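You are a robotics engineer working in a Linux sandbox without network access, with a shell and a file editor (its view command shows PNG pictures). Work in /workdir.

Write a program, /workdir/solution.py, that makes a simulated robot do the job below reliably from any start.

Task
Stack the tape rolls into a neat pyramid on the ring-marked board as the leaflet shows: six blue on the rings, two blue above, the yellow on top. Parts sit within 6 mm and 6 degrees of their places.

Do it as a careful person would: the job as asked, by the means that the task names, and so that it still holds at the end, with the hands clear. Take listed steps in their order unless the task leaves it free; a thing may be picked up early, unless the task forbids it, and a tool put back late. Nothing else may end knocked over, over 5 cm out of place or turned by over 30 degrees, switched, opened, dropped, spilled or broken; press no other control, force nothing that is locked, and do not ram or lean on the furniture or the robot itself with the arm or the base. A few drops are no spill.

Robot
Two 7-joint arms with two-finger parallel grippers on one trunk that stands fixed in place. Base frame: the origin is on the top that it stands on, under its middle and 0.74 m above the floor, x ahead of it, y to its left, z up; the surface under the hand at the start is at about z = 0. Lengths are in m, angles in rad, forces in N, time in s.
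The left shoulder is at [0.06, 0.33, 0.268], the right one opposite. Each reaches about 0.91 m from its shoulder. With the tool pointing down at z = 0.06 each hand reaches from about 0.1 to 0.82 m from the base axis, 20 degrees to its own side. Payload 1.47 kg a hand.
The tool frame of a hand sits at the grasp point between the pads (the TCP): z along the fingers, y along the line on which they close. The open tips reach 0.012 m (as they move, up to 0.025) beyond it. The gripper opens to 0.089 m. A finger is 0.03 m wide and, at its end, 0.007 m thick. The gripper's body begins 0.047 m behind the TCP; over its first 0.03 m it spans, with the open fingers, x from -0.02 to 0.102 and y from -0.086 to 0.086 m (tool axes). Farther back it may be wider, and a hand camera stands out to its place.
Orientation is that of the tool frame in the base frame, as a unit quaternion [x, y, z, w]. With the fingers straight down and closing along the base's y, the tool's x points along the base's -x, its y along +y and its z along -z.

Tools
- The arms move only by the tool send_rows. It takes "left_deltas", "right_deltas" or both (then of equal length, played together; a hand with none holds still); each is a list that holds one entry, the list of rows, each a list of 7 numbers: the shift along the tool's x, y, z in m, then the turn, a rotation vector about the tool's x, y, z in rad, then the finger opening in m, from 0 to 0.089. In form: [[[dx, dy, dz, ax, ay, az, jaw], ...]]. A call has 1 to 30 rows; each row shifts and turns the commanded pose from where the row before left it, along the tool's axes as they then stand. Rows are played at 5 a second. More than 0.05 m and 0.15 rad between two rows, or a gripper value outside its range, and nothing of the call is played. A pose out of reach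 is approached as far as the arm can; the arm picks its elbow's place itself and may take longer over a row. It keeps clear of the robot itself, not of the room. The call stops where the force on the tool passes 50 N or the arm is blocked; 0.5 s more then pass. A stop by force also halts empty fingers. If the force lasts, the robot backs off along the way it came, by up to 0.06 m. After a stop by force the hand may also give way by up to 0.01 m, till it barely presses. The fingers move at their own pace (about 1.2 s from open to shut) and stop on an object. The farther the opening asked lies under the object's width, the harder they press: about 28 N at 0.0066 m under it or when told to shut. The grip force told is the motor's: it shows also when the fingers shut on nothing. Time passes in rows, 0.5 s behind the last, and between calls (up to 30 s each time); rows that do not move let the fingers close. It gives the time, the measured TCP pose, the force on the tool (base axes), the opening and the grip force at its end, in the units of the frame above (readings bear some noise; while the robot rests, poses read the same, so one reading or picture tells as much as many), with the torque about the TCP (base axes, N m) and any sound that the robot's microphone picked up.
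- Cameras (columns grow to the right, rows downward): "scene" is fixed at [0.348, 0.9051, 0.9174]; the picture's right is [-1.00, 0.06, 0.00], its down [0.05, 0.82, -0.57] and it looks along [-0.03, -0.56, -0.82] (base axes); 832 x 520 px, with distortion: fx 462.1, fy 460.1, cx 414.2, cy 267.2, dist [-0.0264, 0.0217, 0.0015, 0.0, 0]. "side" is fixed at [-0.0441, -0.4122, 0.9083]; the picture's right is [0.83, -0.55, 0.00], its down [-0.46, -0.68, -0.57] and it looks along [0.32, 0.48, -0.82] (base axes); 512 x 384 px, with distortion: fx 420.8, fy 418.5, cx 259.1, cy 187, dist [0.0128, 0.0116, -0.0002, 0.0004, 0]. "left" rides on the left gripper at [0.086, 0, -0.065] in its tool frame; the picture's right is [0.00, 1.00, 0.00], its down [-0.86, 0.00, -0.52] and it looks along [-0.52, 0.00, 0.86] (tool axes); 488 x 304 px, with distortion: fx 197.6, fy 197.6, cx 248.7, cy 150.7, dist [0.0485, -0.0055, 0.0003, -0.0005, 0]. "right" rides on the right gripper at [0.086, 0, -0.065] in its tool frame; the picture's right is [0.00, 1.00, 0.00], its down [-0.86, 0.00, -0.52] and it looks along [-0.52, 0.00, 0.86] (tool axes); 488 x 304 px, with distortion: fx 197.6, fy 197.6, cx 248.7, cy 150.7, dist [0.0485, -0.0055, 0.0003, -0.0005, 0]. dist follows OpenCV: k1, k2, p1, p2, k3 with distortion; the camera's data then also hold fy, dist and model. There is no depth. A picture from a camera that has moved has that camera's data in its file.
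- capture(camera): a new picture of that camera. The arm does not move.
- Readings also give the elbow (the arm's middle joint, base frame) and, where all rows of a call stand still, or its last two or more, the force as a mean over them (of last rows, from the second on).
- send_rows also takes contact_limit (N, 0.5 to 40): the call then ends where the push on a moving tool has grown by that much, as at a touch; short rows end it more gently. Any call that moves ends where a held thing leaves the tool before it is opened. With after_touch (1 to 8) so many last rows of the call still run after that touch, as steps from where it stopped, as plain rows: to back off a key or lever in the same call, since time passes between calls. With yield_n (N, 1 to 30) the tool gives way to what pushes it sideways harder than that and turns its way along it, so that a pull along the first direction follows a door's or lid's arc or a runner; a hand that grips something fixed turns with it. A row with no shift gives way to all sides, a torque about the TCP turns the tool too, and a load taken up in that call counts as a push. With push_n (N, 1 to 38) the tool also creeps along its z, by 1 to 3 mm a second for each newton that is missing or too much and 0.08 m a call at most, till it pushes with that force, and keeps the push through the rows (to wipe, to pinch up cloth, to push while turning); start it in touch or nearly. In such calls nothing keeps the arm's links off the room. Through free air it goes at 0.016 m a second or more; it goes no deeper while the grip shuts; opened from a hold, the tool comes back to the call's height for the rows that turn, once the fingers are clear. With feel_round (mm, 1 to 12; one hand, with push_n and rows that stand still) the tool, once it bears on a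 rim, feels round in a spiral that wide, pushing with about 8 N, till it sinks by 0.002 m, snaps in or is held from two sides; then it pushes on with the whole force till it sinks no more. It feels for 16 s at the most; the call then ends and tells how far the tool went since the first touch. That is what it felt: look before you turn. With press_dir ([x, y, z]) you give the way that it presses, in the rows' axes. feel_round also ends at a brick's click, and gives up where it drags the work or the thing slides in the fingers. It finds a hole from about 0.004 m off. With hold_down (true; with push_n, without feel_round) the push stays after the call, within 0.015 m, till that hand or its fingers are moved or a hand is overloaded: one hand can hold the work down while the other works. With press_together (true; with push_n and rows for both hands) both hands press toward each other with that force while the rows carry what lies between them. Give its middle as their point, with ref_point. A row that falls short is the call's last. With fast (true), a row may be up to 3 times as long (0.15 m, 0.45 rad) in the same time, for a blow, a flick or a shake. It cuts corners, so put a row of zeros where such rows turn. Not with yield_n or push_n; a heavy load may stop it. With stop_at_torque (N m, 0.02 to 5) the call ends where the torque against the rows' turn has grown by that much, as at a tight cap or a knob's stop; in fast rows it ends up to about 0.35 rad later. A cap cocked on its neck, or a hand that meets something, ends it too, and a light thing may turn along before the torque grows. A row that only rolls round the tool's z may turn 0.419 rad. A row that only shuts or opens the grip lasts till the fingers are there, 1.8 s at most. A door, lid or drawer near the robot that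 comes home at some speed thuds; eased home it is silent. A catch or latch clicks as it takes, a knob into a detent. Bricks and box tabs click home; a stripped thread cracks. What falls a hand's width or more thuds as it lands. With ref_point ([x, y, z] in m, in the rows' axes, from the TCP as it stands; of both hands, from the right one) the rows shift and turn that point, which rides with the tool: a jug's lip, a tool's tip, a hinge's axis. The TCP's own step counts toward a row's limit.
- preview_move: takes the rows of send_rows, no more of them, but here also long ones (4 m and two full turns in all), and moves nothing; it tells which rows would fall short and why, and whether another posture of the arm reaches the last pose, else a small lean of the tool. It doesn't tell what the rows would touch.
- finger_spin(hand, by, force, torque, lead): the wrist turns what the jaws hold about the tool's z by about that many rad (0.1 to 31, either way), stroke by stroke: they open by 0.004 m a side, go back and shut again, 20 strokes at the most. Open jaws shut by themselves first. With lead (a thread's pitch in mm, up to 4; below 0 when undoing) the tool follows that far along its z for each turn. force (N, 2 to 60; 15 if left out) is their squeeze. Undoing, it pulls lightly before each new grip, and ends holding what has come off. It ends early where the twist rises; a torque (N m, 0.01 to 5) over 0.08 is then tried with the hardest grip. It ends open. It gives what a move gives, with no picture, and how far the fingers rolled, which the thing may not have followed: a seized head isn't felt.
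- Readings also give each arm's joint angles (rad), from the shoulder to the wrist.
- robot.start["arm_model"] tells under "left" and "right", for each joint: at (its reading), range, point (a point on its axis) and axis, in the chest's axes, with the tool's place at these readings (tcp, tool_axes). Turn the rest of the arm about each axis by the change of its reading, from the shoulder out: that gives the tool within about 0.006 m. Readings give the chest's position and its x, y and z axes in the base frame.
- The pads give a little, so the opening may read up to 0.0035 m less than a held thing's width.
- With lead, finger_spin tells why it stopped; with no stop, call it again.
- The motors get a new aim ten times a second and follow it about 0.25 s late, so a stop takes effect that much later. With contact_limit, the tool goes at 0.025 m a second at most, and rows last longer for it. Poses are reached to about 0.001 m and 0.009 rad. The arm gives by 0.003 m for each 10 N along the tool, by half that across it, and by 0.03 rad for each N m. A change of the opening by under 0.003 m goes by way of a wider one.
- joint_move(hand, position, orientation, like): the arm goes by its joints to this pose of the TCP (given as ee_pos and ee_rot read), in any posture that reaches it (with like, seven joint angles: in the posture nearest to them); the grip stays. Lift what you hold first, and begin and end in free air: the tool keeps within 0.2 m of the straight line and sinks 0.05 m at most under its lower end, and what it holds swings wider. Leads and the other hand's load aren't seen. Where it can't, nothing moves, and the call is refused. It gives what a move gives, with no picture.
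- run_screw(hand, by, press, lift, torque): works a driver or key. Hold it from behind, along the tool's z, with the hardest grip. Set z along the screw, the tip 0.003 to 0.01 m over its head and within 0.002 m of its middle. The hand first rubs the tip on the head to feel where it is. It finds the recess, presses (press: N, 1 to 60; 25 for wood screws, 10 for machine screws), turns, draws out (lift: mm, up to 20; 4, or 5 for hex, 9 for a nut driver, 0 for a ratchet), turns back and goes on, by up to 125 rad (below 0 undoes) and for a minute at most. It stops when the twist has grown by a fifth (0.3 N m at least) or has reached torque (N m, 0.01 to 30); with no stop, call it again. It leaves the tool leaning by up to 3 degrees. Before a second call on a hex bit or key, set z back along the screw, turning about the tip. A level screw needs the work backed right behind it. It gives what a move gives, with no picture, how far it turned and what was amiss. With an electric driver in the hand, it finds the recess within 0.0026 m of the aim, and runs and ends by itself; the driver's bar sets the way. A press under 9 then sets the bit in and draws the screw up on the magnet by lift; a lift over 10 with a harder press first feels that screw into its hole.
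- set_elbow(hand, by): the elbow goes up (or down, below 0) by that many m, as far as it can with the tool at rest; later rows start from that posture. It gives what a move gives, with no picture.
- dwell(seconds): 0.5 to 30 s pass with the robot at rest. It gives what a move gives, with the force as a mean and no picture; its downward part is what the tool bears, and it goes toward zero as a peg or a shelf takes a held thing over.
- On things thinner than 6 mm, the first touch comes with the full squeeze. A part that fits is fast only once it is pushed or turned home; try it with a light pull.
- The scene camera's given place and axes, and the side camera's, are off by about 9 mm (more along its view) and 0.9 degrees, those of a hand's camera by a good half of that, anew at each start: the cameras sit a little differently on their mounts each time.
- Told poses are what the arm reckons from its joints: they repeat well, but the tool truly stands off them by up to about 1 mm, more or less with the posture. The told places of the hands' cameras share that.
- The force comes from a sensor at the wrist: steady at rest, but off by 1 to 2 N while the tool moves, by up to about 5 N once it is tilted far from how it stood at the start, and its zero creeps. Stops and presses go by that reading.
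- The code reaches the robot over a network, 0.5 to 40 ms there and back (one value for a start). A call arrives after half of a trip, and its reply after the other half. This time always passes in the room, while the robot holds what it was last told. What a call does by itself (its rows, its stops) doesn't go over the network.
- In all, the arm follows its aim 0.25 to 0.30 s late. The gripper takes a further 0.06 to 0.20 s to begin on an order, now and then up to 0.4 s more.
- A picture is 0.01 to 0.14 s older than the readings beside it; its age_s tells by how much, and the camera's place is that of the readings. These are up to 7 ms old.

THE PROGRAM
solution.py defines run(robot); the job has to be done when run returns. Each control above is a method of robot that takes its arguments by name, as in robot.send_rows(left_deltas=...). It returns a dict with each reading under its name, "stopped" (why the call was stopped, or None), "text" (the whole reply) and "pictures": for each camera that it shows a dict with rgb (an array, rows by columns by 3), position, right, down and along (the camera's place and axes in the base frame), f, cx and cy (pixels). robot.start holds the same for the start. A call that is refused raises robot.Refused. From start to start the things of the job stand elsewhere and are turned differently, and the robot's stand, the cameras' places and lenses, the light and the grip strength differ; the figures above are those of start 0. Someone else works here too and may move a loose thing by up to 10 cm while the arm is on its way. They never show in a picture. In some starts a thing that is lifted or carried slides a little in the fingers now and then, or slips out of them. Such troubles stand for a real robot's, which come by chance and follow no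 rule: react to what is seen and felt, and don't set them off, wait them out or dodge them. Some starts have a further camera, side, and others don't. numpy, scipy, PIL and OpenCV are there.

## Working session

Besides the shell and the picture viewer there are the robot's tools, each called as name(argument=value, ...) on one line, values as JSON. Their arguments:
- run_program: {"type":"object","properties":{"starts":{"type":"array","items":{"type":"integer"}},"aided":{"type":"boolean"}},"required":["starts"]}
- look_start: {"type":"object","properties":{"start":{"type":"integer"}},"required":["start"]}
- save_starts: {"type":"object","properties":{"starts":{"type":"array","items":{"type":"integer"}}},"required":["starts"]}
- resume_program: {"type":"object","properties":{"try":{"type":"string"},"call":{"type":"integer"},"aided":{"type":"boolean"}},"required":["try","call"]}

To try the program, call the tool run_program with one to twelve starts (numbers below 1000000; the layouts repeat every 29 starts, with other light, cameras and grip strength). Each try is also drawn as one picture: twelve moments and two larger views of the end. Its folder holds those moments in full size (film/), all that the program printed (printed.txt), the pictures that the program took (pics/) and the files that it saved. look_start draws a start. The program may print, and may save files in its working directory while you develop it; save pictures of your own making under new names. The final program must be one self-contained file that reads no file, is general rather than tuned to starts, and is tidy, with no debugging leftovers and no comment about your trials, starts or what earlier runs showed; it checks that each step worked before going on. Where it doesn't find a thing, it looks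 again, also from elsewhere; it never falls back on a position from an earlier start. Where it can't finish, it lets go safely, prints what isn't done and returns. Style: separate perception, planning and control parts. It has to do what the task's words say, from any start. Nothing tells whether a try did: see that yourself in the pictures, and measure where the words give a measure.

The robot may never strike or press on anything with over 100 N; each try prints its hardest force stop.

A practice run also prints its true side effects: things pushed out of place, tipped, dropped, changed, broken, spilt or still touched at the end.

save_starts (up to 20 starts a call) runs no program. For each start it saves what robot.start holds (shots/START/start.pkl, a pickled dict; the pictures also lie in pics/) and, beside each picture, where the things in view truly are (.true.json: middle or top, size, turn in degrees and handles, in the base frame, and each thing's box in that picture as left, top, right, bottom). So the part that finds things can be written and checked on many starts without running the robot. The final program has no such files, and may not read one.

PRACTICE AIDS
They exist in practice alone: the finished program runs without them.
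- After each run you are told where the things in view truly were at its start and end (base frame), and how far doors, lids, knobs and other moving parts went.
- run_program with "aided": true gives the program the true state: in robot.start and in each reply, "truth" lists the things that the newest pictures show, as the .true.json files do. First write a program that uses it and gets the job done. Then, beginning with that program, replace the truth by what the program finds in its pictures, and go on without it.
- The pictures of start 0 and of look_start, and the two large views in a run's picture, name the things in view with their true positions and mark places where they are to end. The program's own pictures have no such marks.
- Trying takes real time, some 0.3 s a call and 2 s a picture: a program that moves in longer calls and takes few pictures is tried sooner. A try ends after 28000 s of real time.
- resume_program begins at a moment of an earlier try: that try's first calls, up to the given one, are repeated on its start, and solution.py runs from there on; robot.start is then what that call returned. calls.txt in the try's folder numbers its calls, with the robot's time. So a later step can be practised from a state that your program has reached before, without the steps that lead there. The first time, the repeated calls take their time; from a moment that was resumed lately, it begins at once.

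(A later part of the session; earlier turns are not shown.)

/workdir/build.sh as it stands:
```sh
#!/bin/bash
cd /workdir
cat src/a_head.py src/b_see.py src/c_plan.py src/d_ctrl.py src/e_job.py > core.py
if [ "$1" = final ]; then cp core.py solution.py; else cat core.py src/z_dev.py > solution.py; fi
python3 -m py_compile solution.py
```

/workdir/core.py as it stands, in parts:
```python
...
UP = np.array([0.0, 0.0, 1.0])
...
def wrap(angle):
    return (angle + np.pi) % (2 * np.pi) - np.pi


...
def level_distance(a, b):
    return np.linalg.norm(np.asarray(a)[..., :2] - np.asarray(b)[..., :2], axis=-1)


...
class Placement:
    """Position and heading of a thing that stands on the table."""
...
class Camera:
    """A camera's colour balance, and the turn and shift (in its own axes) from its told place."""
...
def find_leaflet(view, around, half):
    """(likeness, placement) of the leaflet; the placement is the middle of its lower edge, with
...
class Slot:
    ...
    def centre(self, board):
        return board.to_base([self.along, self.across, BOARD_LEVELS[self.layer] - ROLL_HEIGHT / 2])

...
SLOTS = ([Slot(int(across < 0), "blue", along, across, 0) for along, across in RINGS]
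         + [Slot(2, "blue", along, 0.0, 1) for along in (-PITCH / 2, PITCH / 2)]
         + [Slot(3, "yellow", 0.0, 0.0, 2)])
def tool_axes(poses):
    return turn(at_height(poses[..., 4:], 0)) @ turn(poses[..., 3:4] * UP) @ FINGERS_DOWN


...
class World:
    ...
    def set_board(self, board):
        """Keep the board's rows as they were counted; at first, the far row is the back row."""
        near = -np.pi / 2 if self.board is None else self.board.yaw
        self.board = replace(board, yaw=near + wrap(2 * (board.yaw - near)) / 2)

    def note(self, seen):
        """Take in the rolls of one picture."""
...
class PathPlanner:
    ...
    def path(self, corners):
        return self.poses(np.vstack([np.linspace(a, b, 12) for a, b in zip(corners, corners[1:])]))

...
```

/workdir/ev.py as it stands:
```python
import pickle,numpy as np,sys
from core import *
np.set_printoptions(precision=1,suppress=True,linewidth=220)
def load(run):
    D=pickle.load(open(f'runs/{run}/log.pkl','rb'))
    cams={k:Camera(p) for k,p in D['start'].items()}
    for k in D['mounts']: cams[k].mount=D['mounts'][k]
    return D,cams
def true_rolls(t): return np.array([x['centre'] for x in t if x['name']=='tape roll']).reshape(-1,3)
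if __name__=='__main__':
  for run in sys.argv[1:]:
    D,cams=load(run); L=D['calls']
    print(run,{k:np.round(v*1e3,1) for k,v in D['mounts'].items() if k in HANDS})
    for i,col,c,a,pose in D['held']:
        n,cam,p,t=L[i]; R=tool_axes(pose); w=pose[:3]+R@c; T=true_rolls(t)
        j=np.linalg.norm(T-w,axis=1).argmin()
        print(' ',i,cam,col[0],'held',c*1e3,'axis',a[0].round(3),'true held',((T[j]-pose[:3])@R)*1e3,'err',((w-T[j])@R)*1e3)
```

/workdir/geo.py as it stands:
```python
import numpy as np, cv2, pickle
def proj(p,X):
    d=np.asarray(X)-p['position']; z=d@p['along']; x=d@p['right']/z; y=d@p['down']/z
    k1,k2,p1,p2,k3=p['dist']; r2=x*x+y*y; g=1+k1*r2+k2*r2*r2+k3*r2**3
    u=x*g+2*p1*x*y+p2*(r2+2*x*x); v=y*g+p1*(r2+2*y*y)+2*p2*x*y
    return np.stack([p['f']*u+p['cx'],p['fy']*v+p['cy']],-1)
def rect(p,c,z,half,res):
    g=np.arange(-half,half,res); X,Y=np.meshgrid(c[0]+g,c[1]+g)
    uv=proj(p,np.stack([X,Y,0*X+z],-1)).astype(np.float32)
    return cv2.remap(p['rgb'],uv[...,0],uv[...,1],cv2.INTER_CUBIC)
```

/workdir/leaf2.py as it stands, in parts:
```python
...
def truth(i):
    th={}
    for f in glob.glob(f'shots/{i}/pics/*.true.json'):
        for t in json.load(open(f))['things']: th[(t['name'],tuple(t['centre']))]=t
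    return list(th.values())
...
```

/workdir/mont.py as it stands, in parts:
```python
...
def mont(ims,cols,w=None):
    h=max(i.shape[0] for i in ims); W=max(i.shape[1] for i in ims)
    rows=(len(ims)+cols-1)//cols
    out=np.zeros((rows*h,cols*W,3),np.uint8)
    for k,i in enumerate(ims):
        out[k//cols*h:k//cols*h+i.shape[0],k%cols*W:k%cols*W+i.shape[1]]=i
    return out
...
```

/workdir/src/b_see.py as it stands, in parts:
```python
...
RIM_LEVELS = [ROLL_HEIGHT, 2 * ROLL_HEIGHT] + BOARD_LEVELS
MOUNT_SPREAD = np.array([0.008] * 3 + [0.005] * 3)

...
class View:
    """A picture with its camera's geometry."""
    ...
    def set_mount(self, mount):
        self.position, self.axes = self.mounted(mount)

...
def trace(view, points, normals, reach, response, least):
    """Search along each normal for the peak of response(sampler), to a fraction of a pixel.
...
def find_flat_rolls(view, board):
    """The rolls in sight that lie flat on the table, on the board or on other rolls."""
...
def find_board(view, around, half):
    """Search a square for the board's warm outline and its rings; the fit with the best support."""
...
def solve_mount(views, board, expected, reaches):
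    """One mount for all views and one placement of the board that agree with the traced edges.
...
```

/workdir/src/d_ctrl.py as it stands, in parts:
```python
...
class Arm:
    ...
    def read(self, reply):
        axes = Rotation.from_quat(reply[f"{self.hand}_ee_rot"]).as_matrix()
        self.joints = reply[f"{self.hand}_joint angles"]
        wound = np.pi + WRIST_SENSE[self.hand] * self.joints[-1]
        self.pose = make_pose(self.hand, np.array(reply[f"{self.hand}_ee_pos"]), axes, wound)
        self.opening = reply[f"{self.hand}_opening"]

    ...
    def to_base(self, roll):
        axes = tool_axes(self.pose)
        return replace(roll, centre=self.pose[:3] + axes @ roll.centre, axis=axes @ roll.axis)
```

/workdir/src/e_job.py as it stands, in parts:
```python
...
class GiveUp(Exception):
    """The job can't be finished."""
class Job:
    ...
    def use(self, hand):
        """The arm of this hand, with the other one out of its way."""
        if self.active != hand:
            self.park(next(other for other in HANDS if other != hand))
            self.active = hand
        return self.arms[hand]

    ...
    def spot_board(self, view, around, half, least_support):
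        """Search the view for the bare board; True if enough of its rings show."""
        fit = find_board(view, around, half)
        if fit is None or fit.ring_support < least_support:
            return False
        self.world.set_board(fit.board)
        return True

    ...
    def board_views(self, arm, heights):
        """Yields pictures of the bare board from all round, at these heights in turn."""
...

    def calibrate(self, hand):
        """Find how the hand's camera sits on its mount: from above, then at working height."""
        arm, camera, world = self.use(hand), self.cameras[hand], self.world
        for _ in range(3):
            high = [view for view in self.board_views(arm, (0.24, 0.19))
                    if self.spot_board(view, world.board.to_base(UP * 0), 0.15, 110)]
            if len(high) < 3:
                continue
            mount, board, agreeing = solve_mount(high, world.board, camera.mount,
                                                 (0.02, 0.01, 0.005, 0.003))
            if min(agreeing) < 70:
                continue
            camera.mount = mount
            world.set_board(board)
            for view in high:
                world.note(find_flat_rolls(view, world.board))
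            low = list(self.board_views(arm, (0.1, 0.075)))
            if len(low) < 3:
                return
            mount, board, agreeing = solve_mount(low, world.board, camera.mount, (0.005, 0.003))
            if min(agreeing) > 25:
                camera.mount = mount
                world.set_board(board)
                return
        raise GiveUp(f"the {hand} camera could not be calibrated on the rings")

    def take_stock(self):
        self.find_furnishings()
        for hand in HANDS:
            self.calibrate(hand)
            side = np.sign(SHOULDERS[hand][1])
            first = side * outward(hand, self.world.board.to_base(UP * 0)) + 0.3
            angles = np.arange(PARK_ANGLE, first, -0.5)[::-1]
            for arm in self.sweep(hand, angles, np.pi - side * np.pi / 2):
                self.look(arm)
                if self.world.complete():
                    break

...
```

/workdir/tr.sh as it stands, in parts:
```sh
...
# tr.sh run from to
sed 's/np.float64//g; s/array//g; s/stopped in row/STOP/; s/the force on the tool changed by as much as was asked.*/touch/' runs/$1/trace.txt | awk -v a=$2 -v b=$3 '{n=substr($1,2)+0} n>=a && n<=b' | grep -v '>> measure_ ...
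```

```bash
cd /workdir && cat mont.py && python3 - <<'EOF'
from ev import *
from mont import mont
ims=[]
for run,idx in (('011_start2001',(8,10,11,12)),('011_start50004',(0,1,2,3)),('011_start60005',(0,1,2,3))):
    D,cams=load(run)
    print(run,[(i,c[1]) for i,c in enumerate(D['calls'])][-1], {k:c.gains.round(2).tolist() for k,c in cams.items()})
    for i in idx: ims.append(np.asarray(D['calls'][i][2]['rgb']))
cv2.imwrite('view/a.png',mont(ims,4)[:,:,::-1])
EOF
grep -h world runs/011_start{2001,50004,60005}/trace.txt | sed 's/np.float64//g; s/array//g' | cut -c1-260
```

```text
import pickle,sys,cv2,numpy as np
def mont(ims,cols,w=None):
    h=max(i.shape[0] for i in ims); W=max(i.shape[1] for i in ims)
    rows=(len(ims)+cols-1)//cols
    out=np.zeros((rows*h,cols*W,3),np.uint8)
    for k,i in enumerate(ims):
        out[k//cols*h:k//cols*h+i.shape[0],k%cols*W:k%cols*W+i.shape[1]]=i
    return out
if __name__=='__main__':
    cam=sys.argv[1]; ids=[int(a) for a in sys.argv[3:]]
    ims=[]
    for i in ids:
        s=pickle.load(open(f'shots/{i}/start.pkl','rb'))
        im=s['pictures'][cam]['rgb'][:,:,::-1].copy()
        cv2.putText(im,str(i),(5,25),0,0.8,(0,0,255),2)
        ims.append(im)
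    cv2.imwrite(sys.argv[2],mont(ims,2 if cam=='scene' else 3))
011_start2001 (22, 'right') {'scene': [0.9800000190734863, 1.0, 1.0199999809265137], 'right': [0.9700000286102295, 0.9900000095367432, 1.0299999713897705], 'left': [0.9700000286102295, 0.9900000095367432, 1.0399999618530273], 'side': [0.9800000190734863, 0.9900000095367432, 1.0299999713897705]}
011_start50004 (11, 'left') {'scene': [0.9900000095367432, 1.0099999904632568, 1.0099999904632568], 'right': [0.9900000095367432, 1.0, 1.0099999904632568], 'left': [0.9700000286102295, 1.0, 1.0199999809265137], 'side': [1.0, 1.0, 1.0]}
011_start60005 (11, 'left') {'scene': [1.0, 1.0, 1.0], 'right': [0.9700000286102295, 1.0, 1.0299999713897705], 'left': [1.0099999904632568, 0.9900000095367432, 1.0], 'side': [1.0, 1.0, 1.0]}
[0 0] world Placement(x=(0.30405197733423245), y=(0.20034753907191652), yaw=(-1.6162836515725347)) Placement(x=(0.5300000000000005), y=(0.15999999999999978), yaw=(0.0)) {'right': ([0., 0., 0., 0., 0., 0.]), 'left': ([0., 0., 0., 0., 0., 0.])} []
[28 46.0] world Placement(x=(0.31099572530288844), y=(0.2062074757257823), yaw=(-1.6150627952666359)) Placement(x=(0.5300000000000005), y=(0.15999999999999978), yaw=(0.0)) {'right': ([0., 0., 0., 0., 0., 0.]), 'left': ([-0.0096,  0.0034, -0.0005,  0.0053,  0.0
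[0 0] world Placement(x=(0.34907266972451706), y=(0.23949614407013384), yaw=(-1.5661398148387544)) Placement(x=(0.5500000000000005), y=(0.2899999999999999), yaw=(0.0)) {'right': ([0., 0., 0., 0., 0., 0.]), 'left': ([0., 0., 0., 0., 0., 0.])} []
[0 0] world Placement(x=(0.3618633112158386), y=(0.2694564223519296), yaw=(-1.5750649471232112)) Placement(x=(0.5784312710167357), y=(0.22179193589572385), yaw=(0.05235987755982989)) {'right': ([0., 0., 0., 0., 0., 0.]), 'left': ([0., 0., 0., 0., 0., 0.])} []
```

View /workdir/view/a.png

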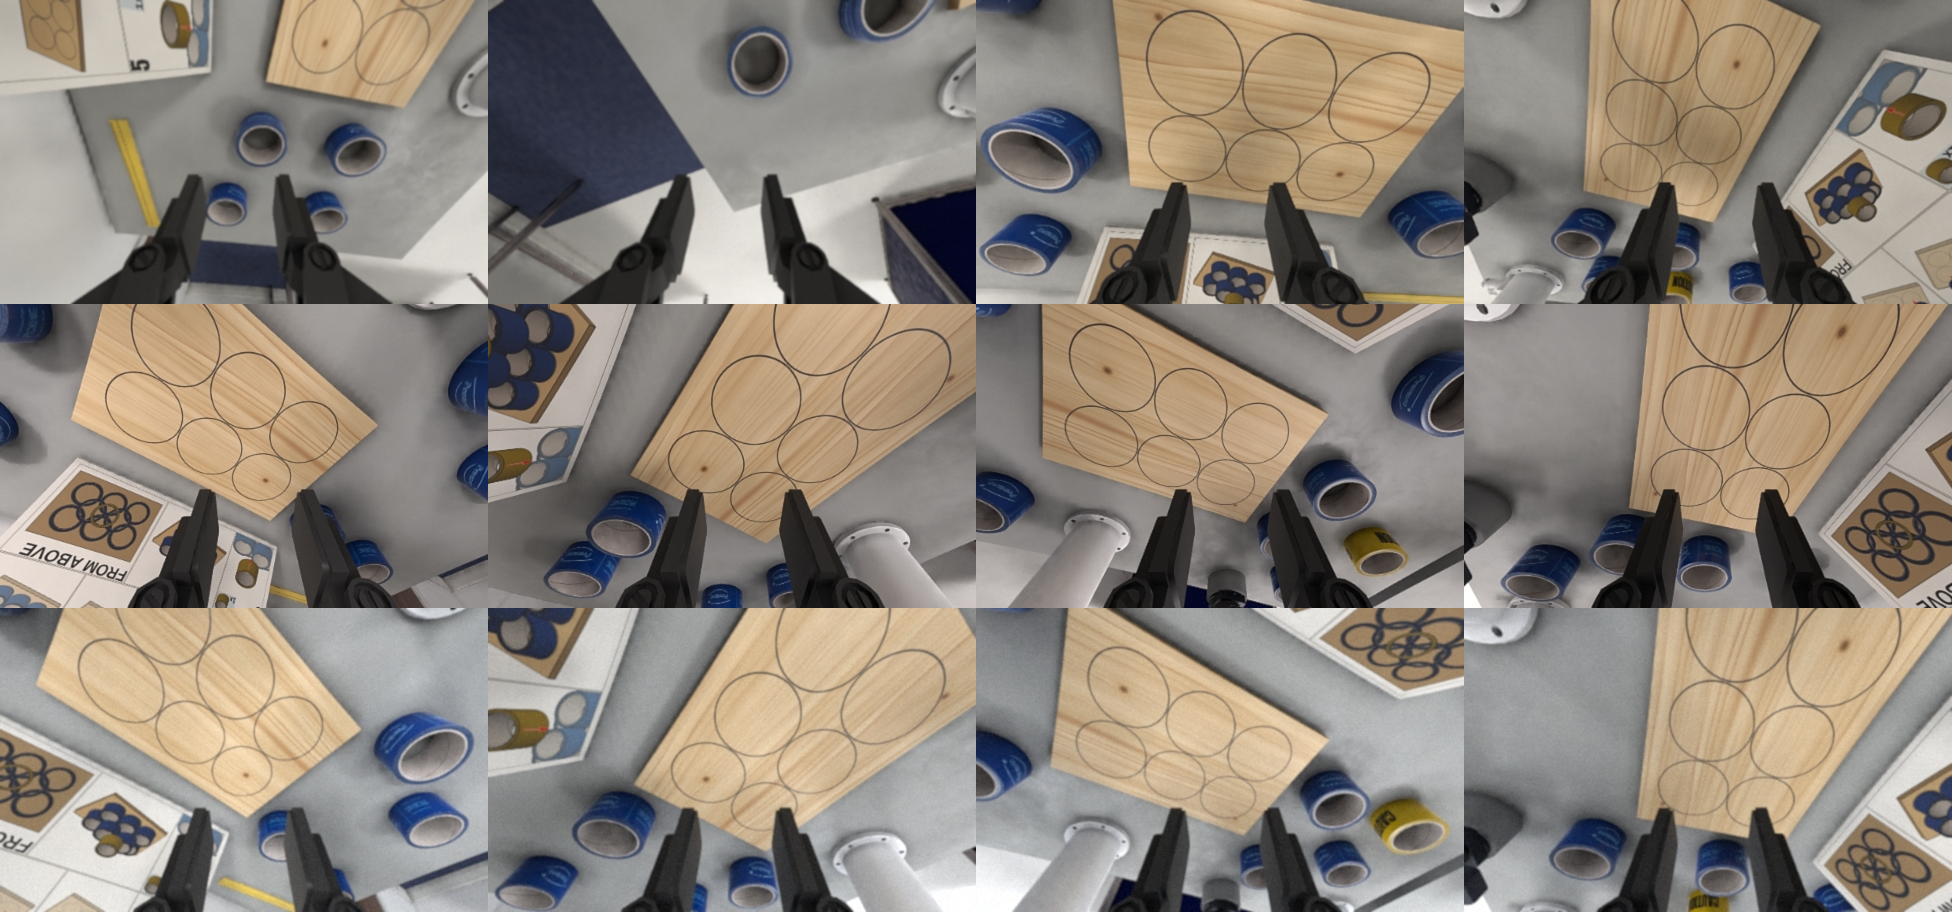

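```bash
cd /workdir && cat > ev6.py <<'EOF'
from ev import *
import sys
np.set_printoptions(precision=1)
for run,idx in (('011_start2001',(10,11,12,13)),('011_start50004',(0,1,2,3)),('011_start60005',(0,1,2,3))):
    D,cams=load(run)
    for c in cams.values(): c.mount=np.zeros(6)
    tb=[t for t in D['calls'][0][3] if 'board' in t['name']][0]
    true=Placement(*tb['centre'][:2],np.radians(tb['yaw']))
    views=[View(D['calls'][i][2],cams[D['calls'][i][1]]) for i in idx]
    for v in views:
        f=find_board(v,(true.x,true.y),0.15)
        print(run,f.support,f.ring_support,np.array([f.board.x-true.x,f.board.y-true.y,wrap(2*(f.board.yaw-true.yaw))/2])*1e3)
    for start in (true,f.board):
        for v in views: v.set_mount(np.zeros(6))
        m,b,ag=solve_mount(views,start,np.zeros(6),(0.02,0.01,0.005,0.003))
        print('  mount',m*1e3,'board err',np.array([b.x-true.x,b.y-true.y,wrap(2*(b.yaw-true.yaw))/2])*1e3,ag)
EOF
python3 ev6.py
```

```text
Traceback (most recent call last):
  File "/workdir/ev6.py", line 12, in <module>
    print(run,f.support,f.ring_support,np.array([f.board.x-true.x,f.board.y-true.y,wrap(2*(f.board.yaw-true.yaw))/2])*1e3)
              ^^^^^^^^^
AttributeError: 'NoneType' object has no attribute 'support'
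```

```bash
cd /workdir && cat > ev6.py <<'EOF'
from ev import *
import sys
np.set_printoptions(precision=1)
def err(b,true): return np.array([b.x-true.x,b.y-true.y,wrap(2*(b.yaw-true.yaw))/2])*1e3
for run,idx in (('011_start2001',(11,12,13,14)),('011_start50004',(0,1,2,3)),('011_start60005',(0,1,2,3))):
    D,cams=load(run)
    for c in cams.values(): c.mount=np.zeros(6)
    tb=[t for t in D['calls'][0][3] if 'board' in t['name']][0]
    true=Placement(*tb['centre'][:2],np.radians(tb['yaw']))
    views=[View(D['calls'][i][2],cams[D['calls'][i][1]]) for i in idx]
    for v in views:
        f=find_board(v,(true.x,true.y),0.15)
        print(run,f and (f.support,f.ring_support,err(f.board,true)))
    for start in (true,f.board):
        for v in views: v.set_mount(np.zeros(6))
        m,b,ag=solve_mount(views,start,np.zeros(6),(0.02,0.01,0.005,0.003))
        print('  mount',m*1e3,'board err',err(b,true),ag)
EOF
python3 ev6.py
```

```text
011_start2001 (np.int64(127), np.int64(108), array([-2.4,  4.6, 17.2]))
011_start2001 (np.int64(203), np.int64(141), array([-0.6,  1.1,  6.7]))
011_start2001 (np.int64(132), np.int64(99), array([ 4.2, -4.7, 24.7]))
011_start2001 (np.int64(202), np.int64(144), array([ 2.2, -0.2,  1. ]))
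  mount [ 6.4 -2.6 -1.5 -1.1  1.1 15.5] board err [ 0.4 -0.1  7.4] [np.int64(211), np.int64(194), np.int64(195), np.int64(203)]
  mount [ 6.4 -2.6 -1.5 -1.1  1.1 15.5] board err [ 0.4 -0.1  7.4] [np.int64(211), np.int64(194), np.int64(195), np.int64(203)]
011_start50004 (np.int64(157), np.int64(125), array([-0.7, -0.9,  3.7]))
011_start50004 (np.int64(136), np.int64(99), array([ -5.5,  -1.2, -31.3]))
011_start50004 (np.int64(146), np.int64(118), array([-0.7,  1.3,  3.2]))
011_start50004 (np.int64(124), np.int64(96), array([7.2, 2.3, 1.9]))
  mount [ 2.   3.3 -0.1 -3.6 -0.5 17.2] board err [ 0.6 -0.5  2.6] [np.int64(207), np.int64(192), np.int64(216), np.int64(172)]
  mount [ 2.   3.3 -0.1 -3.6 -0.5 17.2] board err [ 0.6 -0.5  2.6] [np.int64(207), np.int64(192), np.int64(216), np.int64(172)]
011_start60005 (np.int64(161), np.int64(126), array([6.1, 0.9, 8.7]))
011_start60005 (np.int64(126), np.int64(104), array([-8.4,  4.2, -9.7]))
011_start60005 (np.int64(144), np.int64(114), array([-10.8,  -0.5,  10.6]))
011_start60005 (np.int64(125), np.int64(103), array([ 4.4, -8.4, -3.2]))
  mount [-0.2  2.8  1.  -0.  -8.8 11.8] board err [-1.1 -0.6  0.6] [np.int64(192), np.int64(190), np.int64(181), np.int64(175)]
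  mount [-0.2  2.8  1.  -0.  -8.8 11.8] board err [-1.1 -0.6  0.6] [np.int64(192), np.int64(190), np.int64(181), np.int64(175)]
```

```bash
cd /workdir && ls runs/011_start311 runs/011_start311/film | head -30; ls runs/011_start311/pics | head -5; du -sh runs shots; df -h . | tail -1; python3 - <<'EOF'
s=open('src/e_job.py').read()
a=s.index('    def calibrate(self, hand):'); b=s.index('    def take_stock(self):')
s=s[:a]+'''    def fit_mount(self, hand, views, reaches, least_agreeing):
        """Take over the camera's mount and the board's place if three views agree on them."""
        if len(views) < 3:
            return False
        mount, board, agreeing = solve_mount(views, self.world.board, self.cameras[hand].mount, reaches)
        if sorted(agreeing)[-3] < least_agreeing:
            return False
        self.cameras[hand].mount = mount
        self.world.set_board(board)
        return True

    def calibrate(self, hand):
        """Find how the hand's camera sits on its mount: from above, then at working height."""
        arm, world = self.use(hand), self.world
        known = False
        for _ in range(3):
            high = [view for view in self.board_views(arm, (0.24, 0.19))
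                    if self.spot_board(view, world.board.to_base(UP * 0), 0.15, 55)]
            if not self.fit_mount(hand, high, (0.02, 0.01, 0.005, 0.003), 70):
                continue
            known = True
            for view in high:
                world.note(find_flat_rolls(view, world.board))
            if self.fit_mount(hand, list(self.board_views(arm, (0.1, 0.075))), (0.005, 0.003), 25):
                return
        if not known:
            raise GiveUp(f"the {hand} camera could not be calibrated on the rings")

'''+s[b:]
open('src/e_job.py','w').write(s)
s=open('src/b_see.py').read()
s=s.replace("MOUNT_SPREAD = np.array([0.008] * 3 + [0.005] * 3)","MOUNT_SPREAD = np.array([0.008, 0.008, 0.008, 0.005, 0.005, 0.009])")
open('src/b_see.py','w').write(s)
EOF
./build.sh
```

```text
runs/011_start311:
calls.txt
film
film.png
log.pkl
pics
printed.txt
solution.py
trace.txt

runs/011_start311/film:
00_0s.png
01_25s.png
02_45s.png
03_68s.png
04_98s.png
05_126s.png
06_152s.png
07_197s.png
08_248s.png
09_315s.png
10_370s.png
11_436s.png
000_left.json
000_left.png
000_right.json
000_right.png
000_scene.json
1.9G	runs
159M	shots
/dev/vda        252G  3.5G   78G   5% /
```

save_starts(starts=[5000,5001,5002,5003,5004,5005,5006,5007,5008,5009,5010,5011,5012,5013,5014,5015,5016,5017,5018,5019])

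```text
shots/5000: start.pkl, pics/000_scene.true.json, pics/000_right.true.json, pics/000_left.true.json, pics/000_side.true.json
shots/5001: start.pkl, pics/000_scene.true.json, pics/000_right.true.json, pics/000_left.true.json, pics/000_side.true.json
shots/5002: start.pkl, pics/000_scene.true.json, pics/000_right.true.json, pics/000_left.true.json, pics/000_side.true.json
shots/5003: start.pkl, pics/000_scene.true.json, pics/000_right.true.json, pics/000_left.true.json, pics/000_side.true.json
shots/5004: start.pkl, pics/000_scene.true.json, pics/000_right.true.json, pics/000_left.true.json, pics/000_side.true.json
shots/5005: start.pkl, pics/000_scene.true.json, pics/000_right.true.json, pics/000_left.true.json, pics/000_side.true.json
shots/5006: start.pkl, pics/000_scene.true.json, pics/000_right.true.json, pics/000_left.true.json, pics/000_side.true.json
shots/5007: start.pkl, pics/000_scene.true.json, pics/000_right.true.json, pics/000_left.true.json, pics/000_side.true.json
shots/5008: start.pkl, pics/000_scene.true.json, pics/000_right.true.json, pics/000_left.true.json, pics/000_side.true.json
shots/5009: start.pkl, pics/000_scene.true.json, pics/000_right.true.json, pics/000_left.true.json, pics/000_side.true.json
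shots/5010: start.pkl, pics/000_scene.true.json, pics/000_right.true.json, pics/000_left.true.json, pics/000_side.true.json
shots/5011: start.pkl, pics/000_scene.true.json, pics/000_right.true.json, pics/000_left.true.json, pics/000_side.true.json
shots/5012: start.pkl, pics/000_scene.true.json, pics/000_right.true.json, pics/000_left.true.json, pics/000_side.true.json
shots/5013: start.pkl, pics/000_scene.true.json, pics/000_right.true.json, pics/000_left.true.json, pics/000_side.true.json
shots/5014: start.pkl, pics/000_scene.true.json, pics/000_right.true.json, pics/000_left.true.json, pics/000_side.true.json
shots/5015: start.pkl, pics/000_scene.true.json, pics/000_right.true.json, pics/000_left.true.json, pics/000_side.true.json
shots/5016: start.pkl, pics/000_scene.true.json, pics/000_right.true.json, pics/000_left.true.json, pics/000_side.true.json
shots/5017: start.pkl, pics/000_scene.true.json, pics/000_right.true.json, pics/000_left.true.json, pics/000_side.true.json
shots/5018: start.pkl, pics/000_scene.true.json, pics/000_right.true.json, pics/000_left.true.json, pics/000_side.true.json
shots/5019: start.pkl, pics/000_scene.true.json, pics/000_right.true.json, pics/000_left.true.json, pics/000_side.true.json
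```

save_starts(starts=[5020,5021,5022,5023,5024,5025,5026,5027,5028,5029,5030,5031,5032,5033,5034,5035,5036,5037,5038,5039])

```text
shots/5020: start.pkl, pics/000_scene.true.json, pics/000_right.true.json, pics/000_left.true.json, pics/000_side.true.json
shots/5021: start.pkl, pics/000_scene.true.json, pics/000_right.true.json, pics/000_left.true.json, pics/000_side.true.json
shots/5022: start.pkl, pics/000_scene.true.json, pics/000_right.true.json, pics/000_left.true.json, pics/000_side.true.json
shots/5023: start.pkl, pics/000_scene.true.json, pics/000_right.true.json, pics/000_left.true.json, pics/000_side.true.json
shots/5024: start.pkl, pics/000_scene.true.json, pics/000_right.true.json, pics/000_left.true.json, pics/000_side.true.json
shots/5025: start.pkl, pics/000_scene.true.json, pics/000_right.true.json, pics/000_left.true.json, pics/000_side.true.json
shots/5026: start.pkl, pics/000_scene.true.json, pics/000_right.true.json, pics/000_left.true.json, pics/000_side.true.json
shots/5027: start.pkl, pics/000_scene.true.json, pics/000_right.true.json, pics/000_left.true.json, pics/000_side.true.json
shots/5028: start.pkl, pics/000_scene.true.json, pics/000_right.true.json, pics/000_left.true.json, pics/000_side.true.json
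shots/5029: start.pkl, pics/000_scene.true.json, pics/000_right.true.json, pics/000_left.true.json, pics/000_side.true.json
shots/5030: start.pkl, pics/000_scene.true.json, pics/000_right.true.json, pics/000_left.true.json, pics/000_side.true.json
shots/5031: start.pkl, pics/000_scene.true.json, pics/000_right.true.json, pics/000_left.true.json, pics/000_side.true.json
shots/5032: start.pkl, pics/000_scene.true.json, pics/000_right.true.json, pics/000_left.true.json, pics/000_side.true.json
shots/5033: start.pkl, pics/000_scene.true.json, pics/000_right.true.json, pics/000_left.true.json, pics/000_side.true.json
shots/5034: start.pkl, pics/000_scene.true.json, pics/000_right.true.json, pics/000_left.true.json, pics/000_side.true.json
shots/5035: start.pkl, pics/000_scene.true.json, pics/000_right.true.json, pics/000_left.true.json, pics/000_side.true.json
shots/5036: start.pkl, pics/000_scene.true.json, pics/000_right.true.json, pics/000_left.true.json, pics/000_side.true.json
shots/5037: start.pkl, pics/000_scene.true.json, pics/000_right.true.json, pics/000_left.true.json, pics/000_side.true.json
shots/5038: start.pkl, pics/000_scene.true.json, pics/000_right.true.json, pics/000_left.true.json, pics/000_side.true.json
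shots/5039: start.pkl, pics/000_scene.true.json, pics/000_right.true.json, pics/000_left.true.json, pics/000_side.true.json
```

save_starts(starts=[5040,5041,5042,5043,5044,5045,5046,5047,5048,5049,5050,5051,5052,5053,5054,5055,5056,5057,5058,5059])

```text
shots/5040: start.pkl, pics/000_scene.true.json, pics/000_right.true.json, pics/000_left.true.json, pics/000_side.true.json
shots/5041: start.pkl, pics/000_scene.true.json, pics/000_right.true.json, pics/000_left.true.json, pics/000_side.true.json
shots/5042: start.pkl, pics/000_scene.true.json, pics/000_right.true.json, pics/000_left.true.json, pics/000_side.true.json
shots/5043: start.pkl, pics/000_scene.true.json, pics/000_right.true.json, pics/000_left.true.json, pics/000_side.true.json
shots/5044: start.pkl, pics/000_scene.true.json, pics/000_right.true.json, pics/000_left.true.json, pics/000_side.true.json
shots/5045: start.pkl, pics/000_scene.true.json, pics/000_right.true.json, pics/000_left.true.json, pics/000_side.true.json
shots/5046: start.pkl, pics/000_scene.true.json, pics/000_right.true.json, pics/000_left.true.json, pics/000_side.true.json
shots/5047: start.pkl, pics/000_scene.true.json, pics/000_right.true.json, pics/000_left.true.json, pics/000_side.true.json
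shots/5048: start.pkl, pics/000_scene.true.json, pics/000_right.true.json, pics/000_left.true.json, pics/000_side.true.json
shots/5049: start.pkl, pics/000_scene.true.json, pics/000_right.true.json, pics/000_left.true.json, pics/000_side.true.json
shots/5050: start.pkl, pics/000_scene.true.json, pics/000_right.true.json, pics/000_left.true.json, pics/000_side.true.json
shots/5051: start.pkl, pics/000_scene.true.json, pics/000_right.true.json, pics/000_left.true.json, pics/000_side.true.json
shots/5052: start.pkl, pics/000_scene.true.json, pics/000_right.true.json, pics/000_left.true.json, pics/000_side.true.json
shots/5053: start.pkl, pics/000_scene.true.json, pics/000_right.true.json, pics/000_left.true.json, pics/000_side.true.json
shots/5054: start.pkl, pics/000_scene.true.json, pics/000_right.true.json, pics/000_left.true.json, pics/000_side.true.json
shots/5055: start.pkl, pics/000_scene.true.json, pics/000_right.true.json, pics/000_left.true.json, pics/000_side.true.json
shots/5056: start.pkl, pics/000_scene.true.json, pics/000_right.true.json, pics/000_left.true.json, pics/000_side.true.json
shots/5057: start.pkl, pics/000_scene.true.json, pics/000_right.true.json, pics/000_left.true.json, pics/000_side.true.json
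shots/5058: start.pkl, pics/000_scene.true.json, pics/000_right.true.json, pics/000_left.true.json, pics/000_side.true.json
shots/5059: start.pkl, pics/000_scene.true.json, pics/000_right.true.json, pics/000_left.true.json, pics/000_side.true.json
```

save_starts(starts=[5060,5061,5062,5063,5064,5065,5066,5067,5068,5069,5070,5071,5072,5073,5074,5075,5076,5077,5078,5079])

```text
shots/5060: start.pkl, pics/000_scene.true.json, pics/000_right.true.json, pics/000_left.true.json, pics/000_side.true.json
shots/5061: start.pkl, pics/000_scene.true.json, pics/000_right.true.json, pics/000_left.true.json, pics/000_side.true.json
shots/5062: start.pkl, pics/000_scene.true.json, pics/000_right.true.json, pics/000_left.true.json, pics/000_side.true.json
shots/5063: start.pkl, pics/000_scene.true.json, pics/000_right.true.json, pics/000_left.true.json, pics/000_side.true.json
shots/5064: start.pkl, pics/000_scene.true.json, pics/000_right.true.json, pics/000_left.true.json, pics/000_side.true.json
shots/5065: start.pkl, pics/000_scene.true.json, pics/000_right.true.json, pics/000_left.true.json, pics/000_side.true.json
shots/5066: start.pkl, pics/000_scene.true.json, pics/000_right.true.json, pics/000_left.true.json, pics/000_side.true.json
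shots/5067: start.pkl, pics/000_scene.true.json, pics/000_right.true.json, pics/000_left.true.json, pics/000_side.true.json
shots/5068: start.pkl, pics/000_scene.true.json, pics/000_right.true.json, pics/000_left.true.json, pics/000_side.true.json
shots/5069: start.pkl, pics/000_scene.true.json, pics/000_right.true.json, pics/000_left.true.json, pics/000_side.true.json
shots/5070: start.pkl, pics/000_scene.true.json, pics/000_right.true.json, pics/000_left.true.json, pics/000_side.true.json
shots/5071: start.pkl, pics/000_scene.true.json, pics/000_right.true.json, pics/000_left.true.json, pics/000_side.true.json
shots/5072: start.pkl, pics/000_scene.true.json, pics/000_right.true.json, pics/000_left.true.json, pics/000_side.true.json
shots/5073: start.pkl, pics/000_scene.true.json, pics/000_right.true.json, pics/000_left.true.json, pics/000_side.true.json
shots/5074: start.pkl, pics/000_scene.true.json, pics/000_right.true.json, pics/000_left.true.json, pics/000_side.true.json
shots/5075: start.pkl, pics/000_scene.true.json, pics/000_right.true.json, pics/000_left.true.json, pics/000_side.true.json
shots/5076: start.pkl, pics/000_scene.true.json, pics/000_right.true.json, pics/000_left.true.json, pics/000_side.true.json
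shots/5077: start.pkl, pics/000_scene.true.json, pics/000_right.true.json, pics/000_left.true.json, pics/000_side.true.json
shots/5078: start.pkl, pics/000_scene.true.json, pics/000_right.true.json, pics/000_left.true.json, pics/000_side.true.json
shots/5079: start.pkl, pics/000_scene.true.json, pics/000_right.true.json, pics/000_left.true.json, pics/000_side.true.json
```

```bash
cd /workdir && cat > ev7.py <<'EOF'
import pickle,sys,numpy as np
from core import *
from leaf2 import truth
from multiprocessing import Pool
cv2.setNumThreads(1)
def one(i):
    S=pickle.load(open(f'shots/{i}/start.pkl','rb')); T=truth(i)
    tb=[t for t in T if 'board' in t['name']][0]; tl=[t for t in T if t['name']=='leaflet'][0]
    out=[]
    for k,p in S['pictures'].items():
        v=View(p,Camera(p)); f=find_board(v,(0.35,0),0.5)
        e=f and (np.hypot(f.board.x-tb['centre'][0],f.board.y-tb['centre'][1]),abs(wrap(2*(f.board.yaw-np.radians(tb['yaw'])))/2))
        l,L=find_leaflet(v,(0.55,0),0.45)
        le=L and (level_distance(L.to_base([0.0965,0,0]),tl['centre']),abs(wrap(L.yaw-np.radians(tl['yaw']+90))))
        out.append((i,k,f.ring_support if f else 0,*(e or (9,9)),l,*(le or (9,9))))
    return out
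if __name__=='__main__':
    with Pool(2) as P: R=sum(P.map(one,range(5000,5080)),[])
    pickle.dump(R,open('ev7.pkl','wb'))
EOF
time OMP_NUM_THREADS=1 python3 ev7.py && cat > ev7b.py <<'EOF'
import pickle,numpy as np
np.set_printoptions(precision=3,suppress=True,linewidth=200)
R=pickle.load(open('ev7.pkl','rb'))
for k in ('left','right','scene','side'):
    A=np.array([r[2:] for r in R if r[1]==k],float); good=(A[:,1]<0.045)&(A[:,2]<0.1)
    print(k,'board good',good.sum(),np.percentile(A[good,0],[0,5,25,50]) if good.any() else '','bad top',np.sort(A[~good,0])[-4:])
    good=(A[:,4]<0.05)&(A[:,5]<0.16)
    print(k,'leaf good',good.sum(),np.percentile(A[good,3],[0,5,25,50]) if good.any() else '','bad top',np.sort(A[~good,3])[-4:], 'err of accepted',A[A[:,3]>0.63,4:].max(axis=0) if (A[:,3]>0.63).any() else '')
for sub in (('left','right','scene','side'),('left','right','scene')):
    print(sub,'best board',sorted(max(r[2] for r in R if r[0]==i and r[1] in sub) for i in range(5000,5080))[:8])
    print(sub,'best leaf',np.array(sorted(max(r[5] for r in R if r[0]==i and r[1] in sub) for i in range(5000,5080))[:8]))
EOF
python3 ev7b.py
```

```text
left board good 79 [ 44.   69.6 108.5 131. ] bad top [114.]
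left leaf good 80 [0.624 0.683 0.721 0.746] bad top [] err of accepted [0.016 0.052]
right board good 31 [31.  33.  61.5 85. ] bad top [ 65.  68. 125. 130.]
right leaf good 71 [0.5   0.526 0.558 0.58 ] bad top [0.509 0.515 0.524 0.528] err of accepted [0.014 0.035]
scene board good 76 [100.   156.75 198.75 209.  ] bad top [ 91. 149. 180. 198.]
scene leaf good 76 [0.606 0.664 0.768 0.82 ] bad top [0.763 0.782 0.81  0.826] err of accepted [0.063 0.052]
side board good 77 [ 34.   71.6 147.  185. ] bad top [ 23.  23. 153.]
side leaf good 75 [0.55  0.709 0.784 0.838] bad top [0.787 0.802 0.86  0.888] err of accepted [0.073 0.035]
('left', 'right', 'scene', 'side') best board [np.int64(106), np.int64(127), np.int64(131), np.int64(159), np.int64(165), np.int64(174), np.int64(182), np.int64(183)]
('left', 'right', 'scene', 'side') best leaf [0.744 0.762 0.777 0.78  0.795 0.795 0.798 0.802]
('left', 'right', 'scene') best board [np.int64(100), np.int64(127), np.int64(131), np.int64(131), np.int64(149), np.int64(157), np.int64(159), np.int64(164)]
('left', 'right', 'scene') best leaf [0.683 0.705 0.706 0.721 0.73  0.736 0.737 0.74 ]
real	7m36.128s
user	14m22.048s
sys	0m0.613s
```

```bash
cd /workdir && python3 - <<'EOF'
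import pickle,numpy as np
R=pickle.load(open('ev7.pkl','rb'))
for r in R:
    if r[2]>90 and (r[3]>0.045 or r[4]>0.1): print(r[0],r[1],r[2],np.round(r[3:5],3))
EOF
cat > ev8.py <<'EOF'
# moved things and slides, from the truth in aided runs
from ev import *
import glob,os
np.set_printoptions(precision=3)
for run in sys.argv[1:]:
    run=os.path.basename(run); D,cams=load(run); L=D['calls']
    tracks={}; msgs=[]
    start=int(run.split('start')[1]); from leaf2 import truth
    T0=truth(start%29)
    for n,cam,p,t in L:
        for x in t or []:
            if x['name'] not in ('tape roll','leaflet','ring-marked board'): continue
            c=np.array(x['centre'])
            if x['name']=='tape roll' and c[2]>0.03: 
                if x.get('tilt',0)>3: msgs.append(f'tilt{x["tilt"]}@{n}')
                continue
            d=min([np.linalg.norm(c-y['centre']) for y in T0 if y['name']==x['name']],default=0)
            key=(x['name'],tuple(c.round(2)))
            if d>0.004 and key not in tracks: tracks[key]=1; msgs.append(f'{x["name"]}{c}@{n} d={d:.3f}')
    sl=[]
    for i,col,c,a,pose in D['held']:
        n,cam,p,t=L[i]; R=tool_axes(pose); w=pose[:3]+R@c; T=true_rolls(t)
        if not len(T): continue
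        j=np.linalg.norm(T-w,axis=1).argmin(); th=(T[j]-pose[:3])@R
        if abs(th[2]-0.009)>0.003 or abs(th[0])>0.002: sl.append(f'@{n} {np.round(th[[0,2]]*1e3)} e{(c[2]-th[2])*1e3:.0f}')
    print(run,msgs[:6],sl[:6])
EOF
python3 ev8.py runs/009* runs/011*
```

```text
5013 right 125 [0.074 1.565]
5031 left 114 [0.103 0.003]
5035 scene 91 [0.076 1.569]
5043 scene 149 [0.05  0.018]
5056 scene 180 [0.046 0.   ]
5060 side 153 [0.05  0.012]
5064 scene 198 [0.046 0.009]
5069 right 130 [0.071 1.554]
009_start15 [] []
009_start19 [] []
009_start20 [] ['@200 [-1. 15.] e0', '@222 [ 0. 15.] e0', '@225 [-0. 14.] e1']
009_start21 [] []
009_start22 ['tape roll[ 0.22  -0.03   0.025]@172 d=0.056'] []
009_start23 [] []
009_start24 ['tape roll[ 0.52  -0.21   0.025]@237 d=0.009'] ['@159 [ 0. 14.] e-1', '@162 [-0. 14.] e-1', '@197 [ 1. 15.] e-0', '@200 [ 1. 20.] e-1']
009_start25 [] ['@161 [ 0. 14.] e1', '@164 [-1. 14.] e1']
009_start26 [] []
009_start27 ['tape roll[ 0.54  -0.19   0.025]@237 d=0.021'] []
009_start28 [] ['@108 [ 1. 16.] e-1', '@111 [ 0. 15.] e-0', '@141 [-0. 13.] e-1', '@144 [ 0. 13.] e-1', '@157 [ 0. 12.] e1', '@160 [ 0. 12.] e1']
011_start1000 [] ['@77 [-1. 16.] e-1', '@80 [-0. 16.] e0', '@185 [ 0. 18.] e1', '@188 [ 0. 18.] e1']
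011_start109 [] []
011_start2001 [] []
011_start210 [] ['@114 [-0. 16.] e0', '@117 [-0. 16.] e0', '@188 [-1. 13.] e1', '@191 [-0. 13.] e1', '@204 [ 0. 13.] e1', '@207 [ 1. 13.] e1']
011_start3002 [] ['@78 [ 1. 15.] e-0', '@81 [-0. 15.] e0']
011_start311 [] ['@226 [-0. 13.] e-1', '@229 [-0. 12.] e-0']
011_start40003 [] []
011_start50004 [] []
011_start60005 [] []
011_start700006 [] ['@114 [ 0. 12.] e-0', '@147 [ 1. 14.] e0', '@150 [ 0. 14.] e-1']
011_start800007 [] []
011_start900008 [] ['@77 [-0. 15.] e1', '@80 [-1. 15.] e0', '@205 [-1. 13.] e-0', '@208 [-1. 13.] e0']
```

```bash
cd /workdir && cat > ev9.py <<'EOF'
# true placement errors from the truth in aided runs
from ev import *
import os,re
np.set_printoptions(precision=1)
allerr=[];B=[]
for run in sys.argv[1:]:
    run=os.path.basename(run); D,cams=load(run); L=D['calls']
    tb=[x for c in L for x in (c[3] or []) if 'board' in x['name']][-1]
    bel=Placement(**D['board']); true=Placement(*tb['centre'][:2],bel.yaw+wrap(2*(np.radians(tb['yaw'])-bel.yaw))/2)
    true.yaw=bel.yaw   # truth gives whole degrees only
    errs={}
    for n,cam,p,t in L:
        for c in true_rolls(t or []):
            for s in SLOTS:
                d=c-s.centre(true)
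                if np.linalg.norm(d)<0.012 and abs(d[2])<0.002: errs[s]=d[:2]*1e3
    bs=re.findall(r'world Placement\(x=np.float64\((.*?)\), y=np.float64\((.*?)\), yaw=np.float64\((.*?)\)',open(f'runs/{run}/trace.txt').read())
    if len(errs)==9:
        E=np.array(list(errs.values())); allerr.append(E)
        b=[(np.array(x[:2],float)-[true.x,true.y])*1e3 for x in bs[1:3]]; B.append(b)
        if np.linalg.norm(E,axis=1).max()>3: print(run,'max',np.linalg.norm(E,axis=1).max().round(1),'mean',E.mean(0),'board L',b[0],'R',b[1],'dyaw',round((float(bs[1][2])-float(bs[2][2]))*1e3,1))
A=np.array(allerr); B=np.array(B); N=np.linalg.norm(A,axis=2)
print(len(A),'runs; rms',np.sqrt((N**2).mean()).round(2),'max per run pct',np.percentile(N.max(1),[50,90,100]))
print('board err rms L,R,avg',[np.sqrt((x**2).sum(1).mean()).round(2) for x in (B[:,0],B[:,1],B.mean(1))], 'mean',B.mean(0).ravel())
M=A.mean(1); print('run mean err rms',np.sqrt((M**2).sum(1).mean()).round(2),'with avg board',np.sqrt(((M-B[:,1]+B.mean(1))**2).sum(1).mean()).round(2),'with left board',np.sqrt(((M-B[:,1]+B[:,0])**2).sum(1).mean()).round(2))
EOF
python3 ev9.py runs/008* runs/009* runs/011*
```

```text
008_start11 max 3.3 mean [-1.2  1.8] board L [0.5 1. ] R [-1.5  1.6] dyaw -2.6
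008_start7 max 3.2 mean [0.7 2.2] board L [0.7 0.9] R [0.9 1.9] dyaw -2.2
011_start800007 max 3.6 mean [2.2 1.2] board L [ 0.6 -0.5] R [1.2 1.1] dyaw -0.5
31 runs; rms 1.42 max per run pct [1.9 3.  3.6]
board err rms L,R,avg [np.float64(1.19), np.float64(1.14), np.float64(1.08)] mean [ 0.1 -0.1  0.   0.3]
run mean err rms 1.15 with avg board 1.09 with left board 1.2
```

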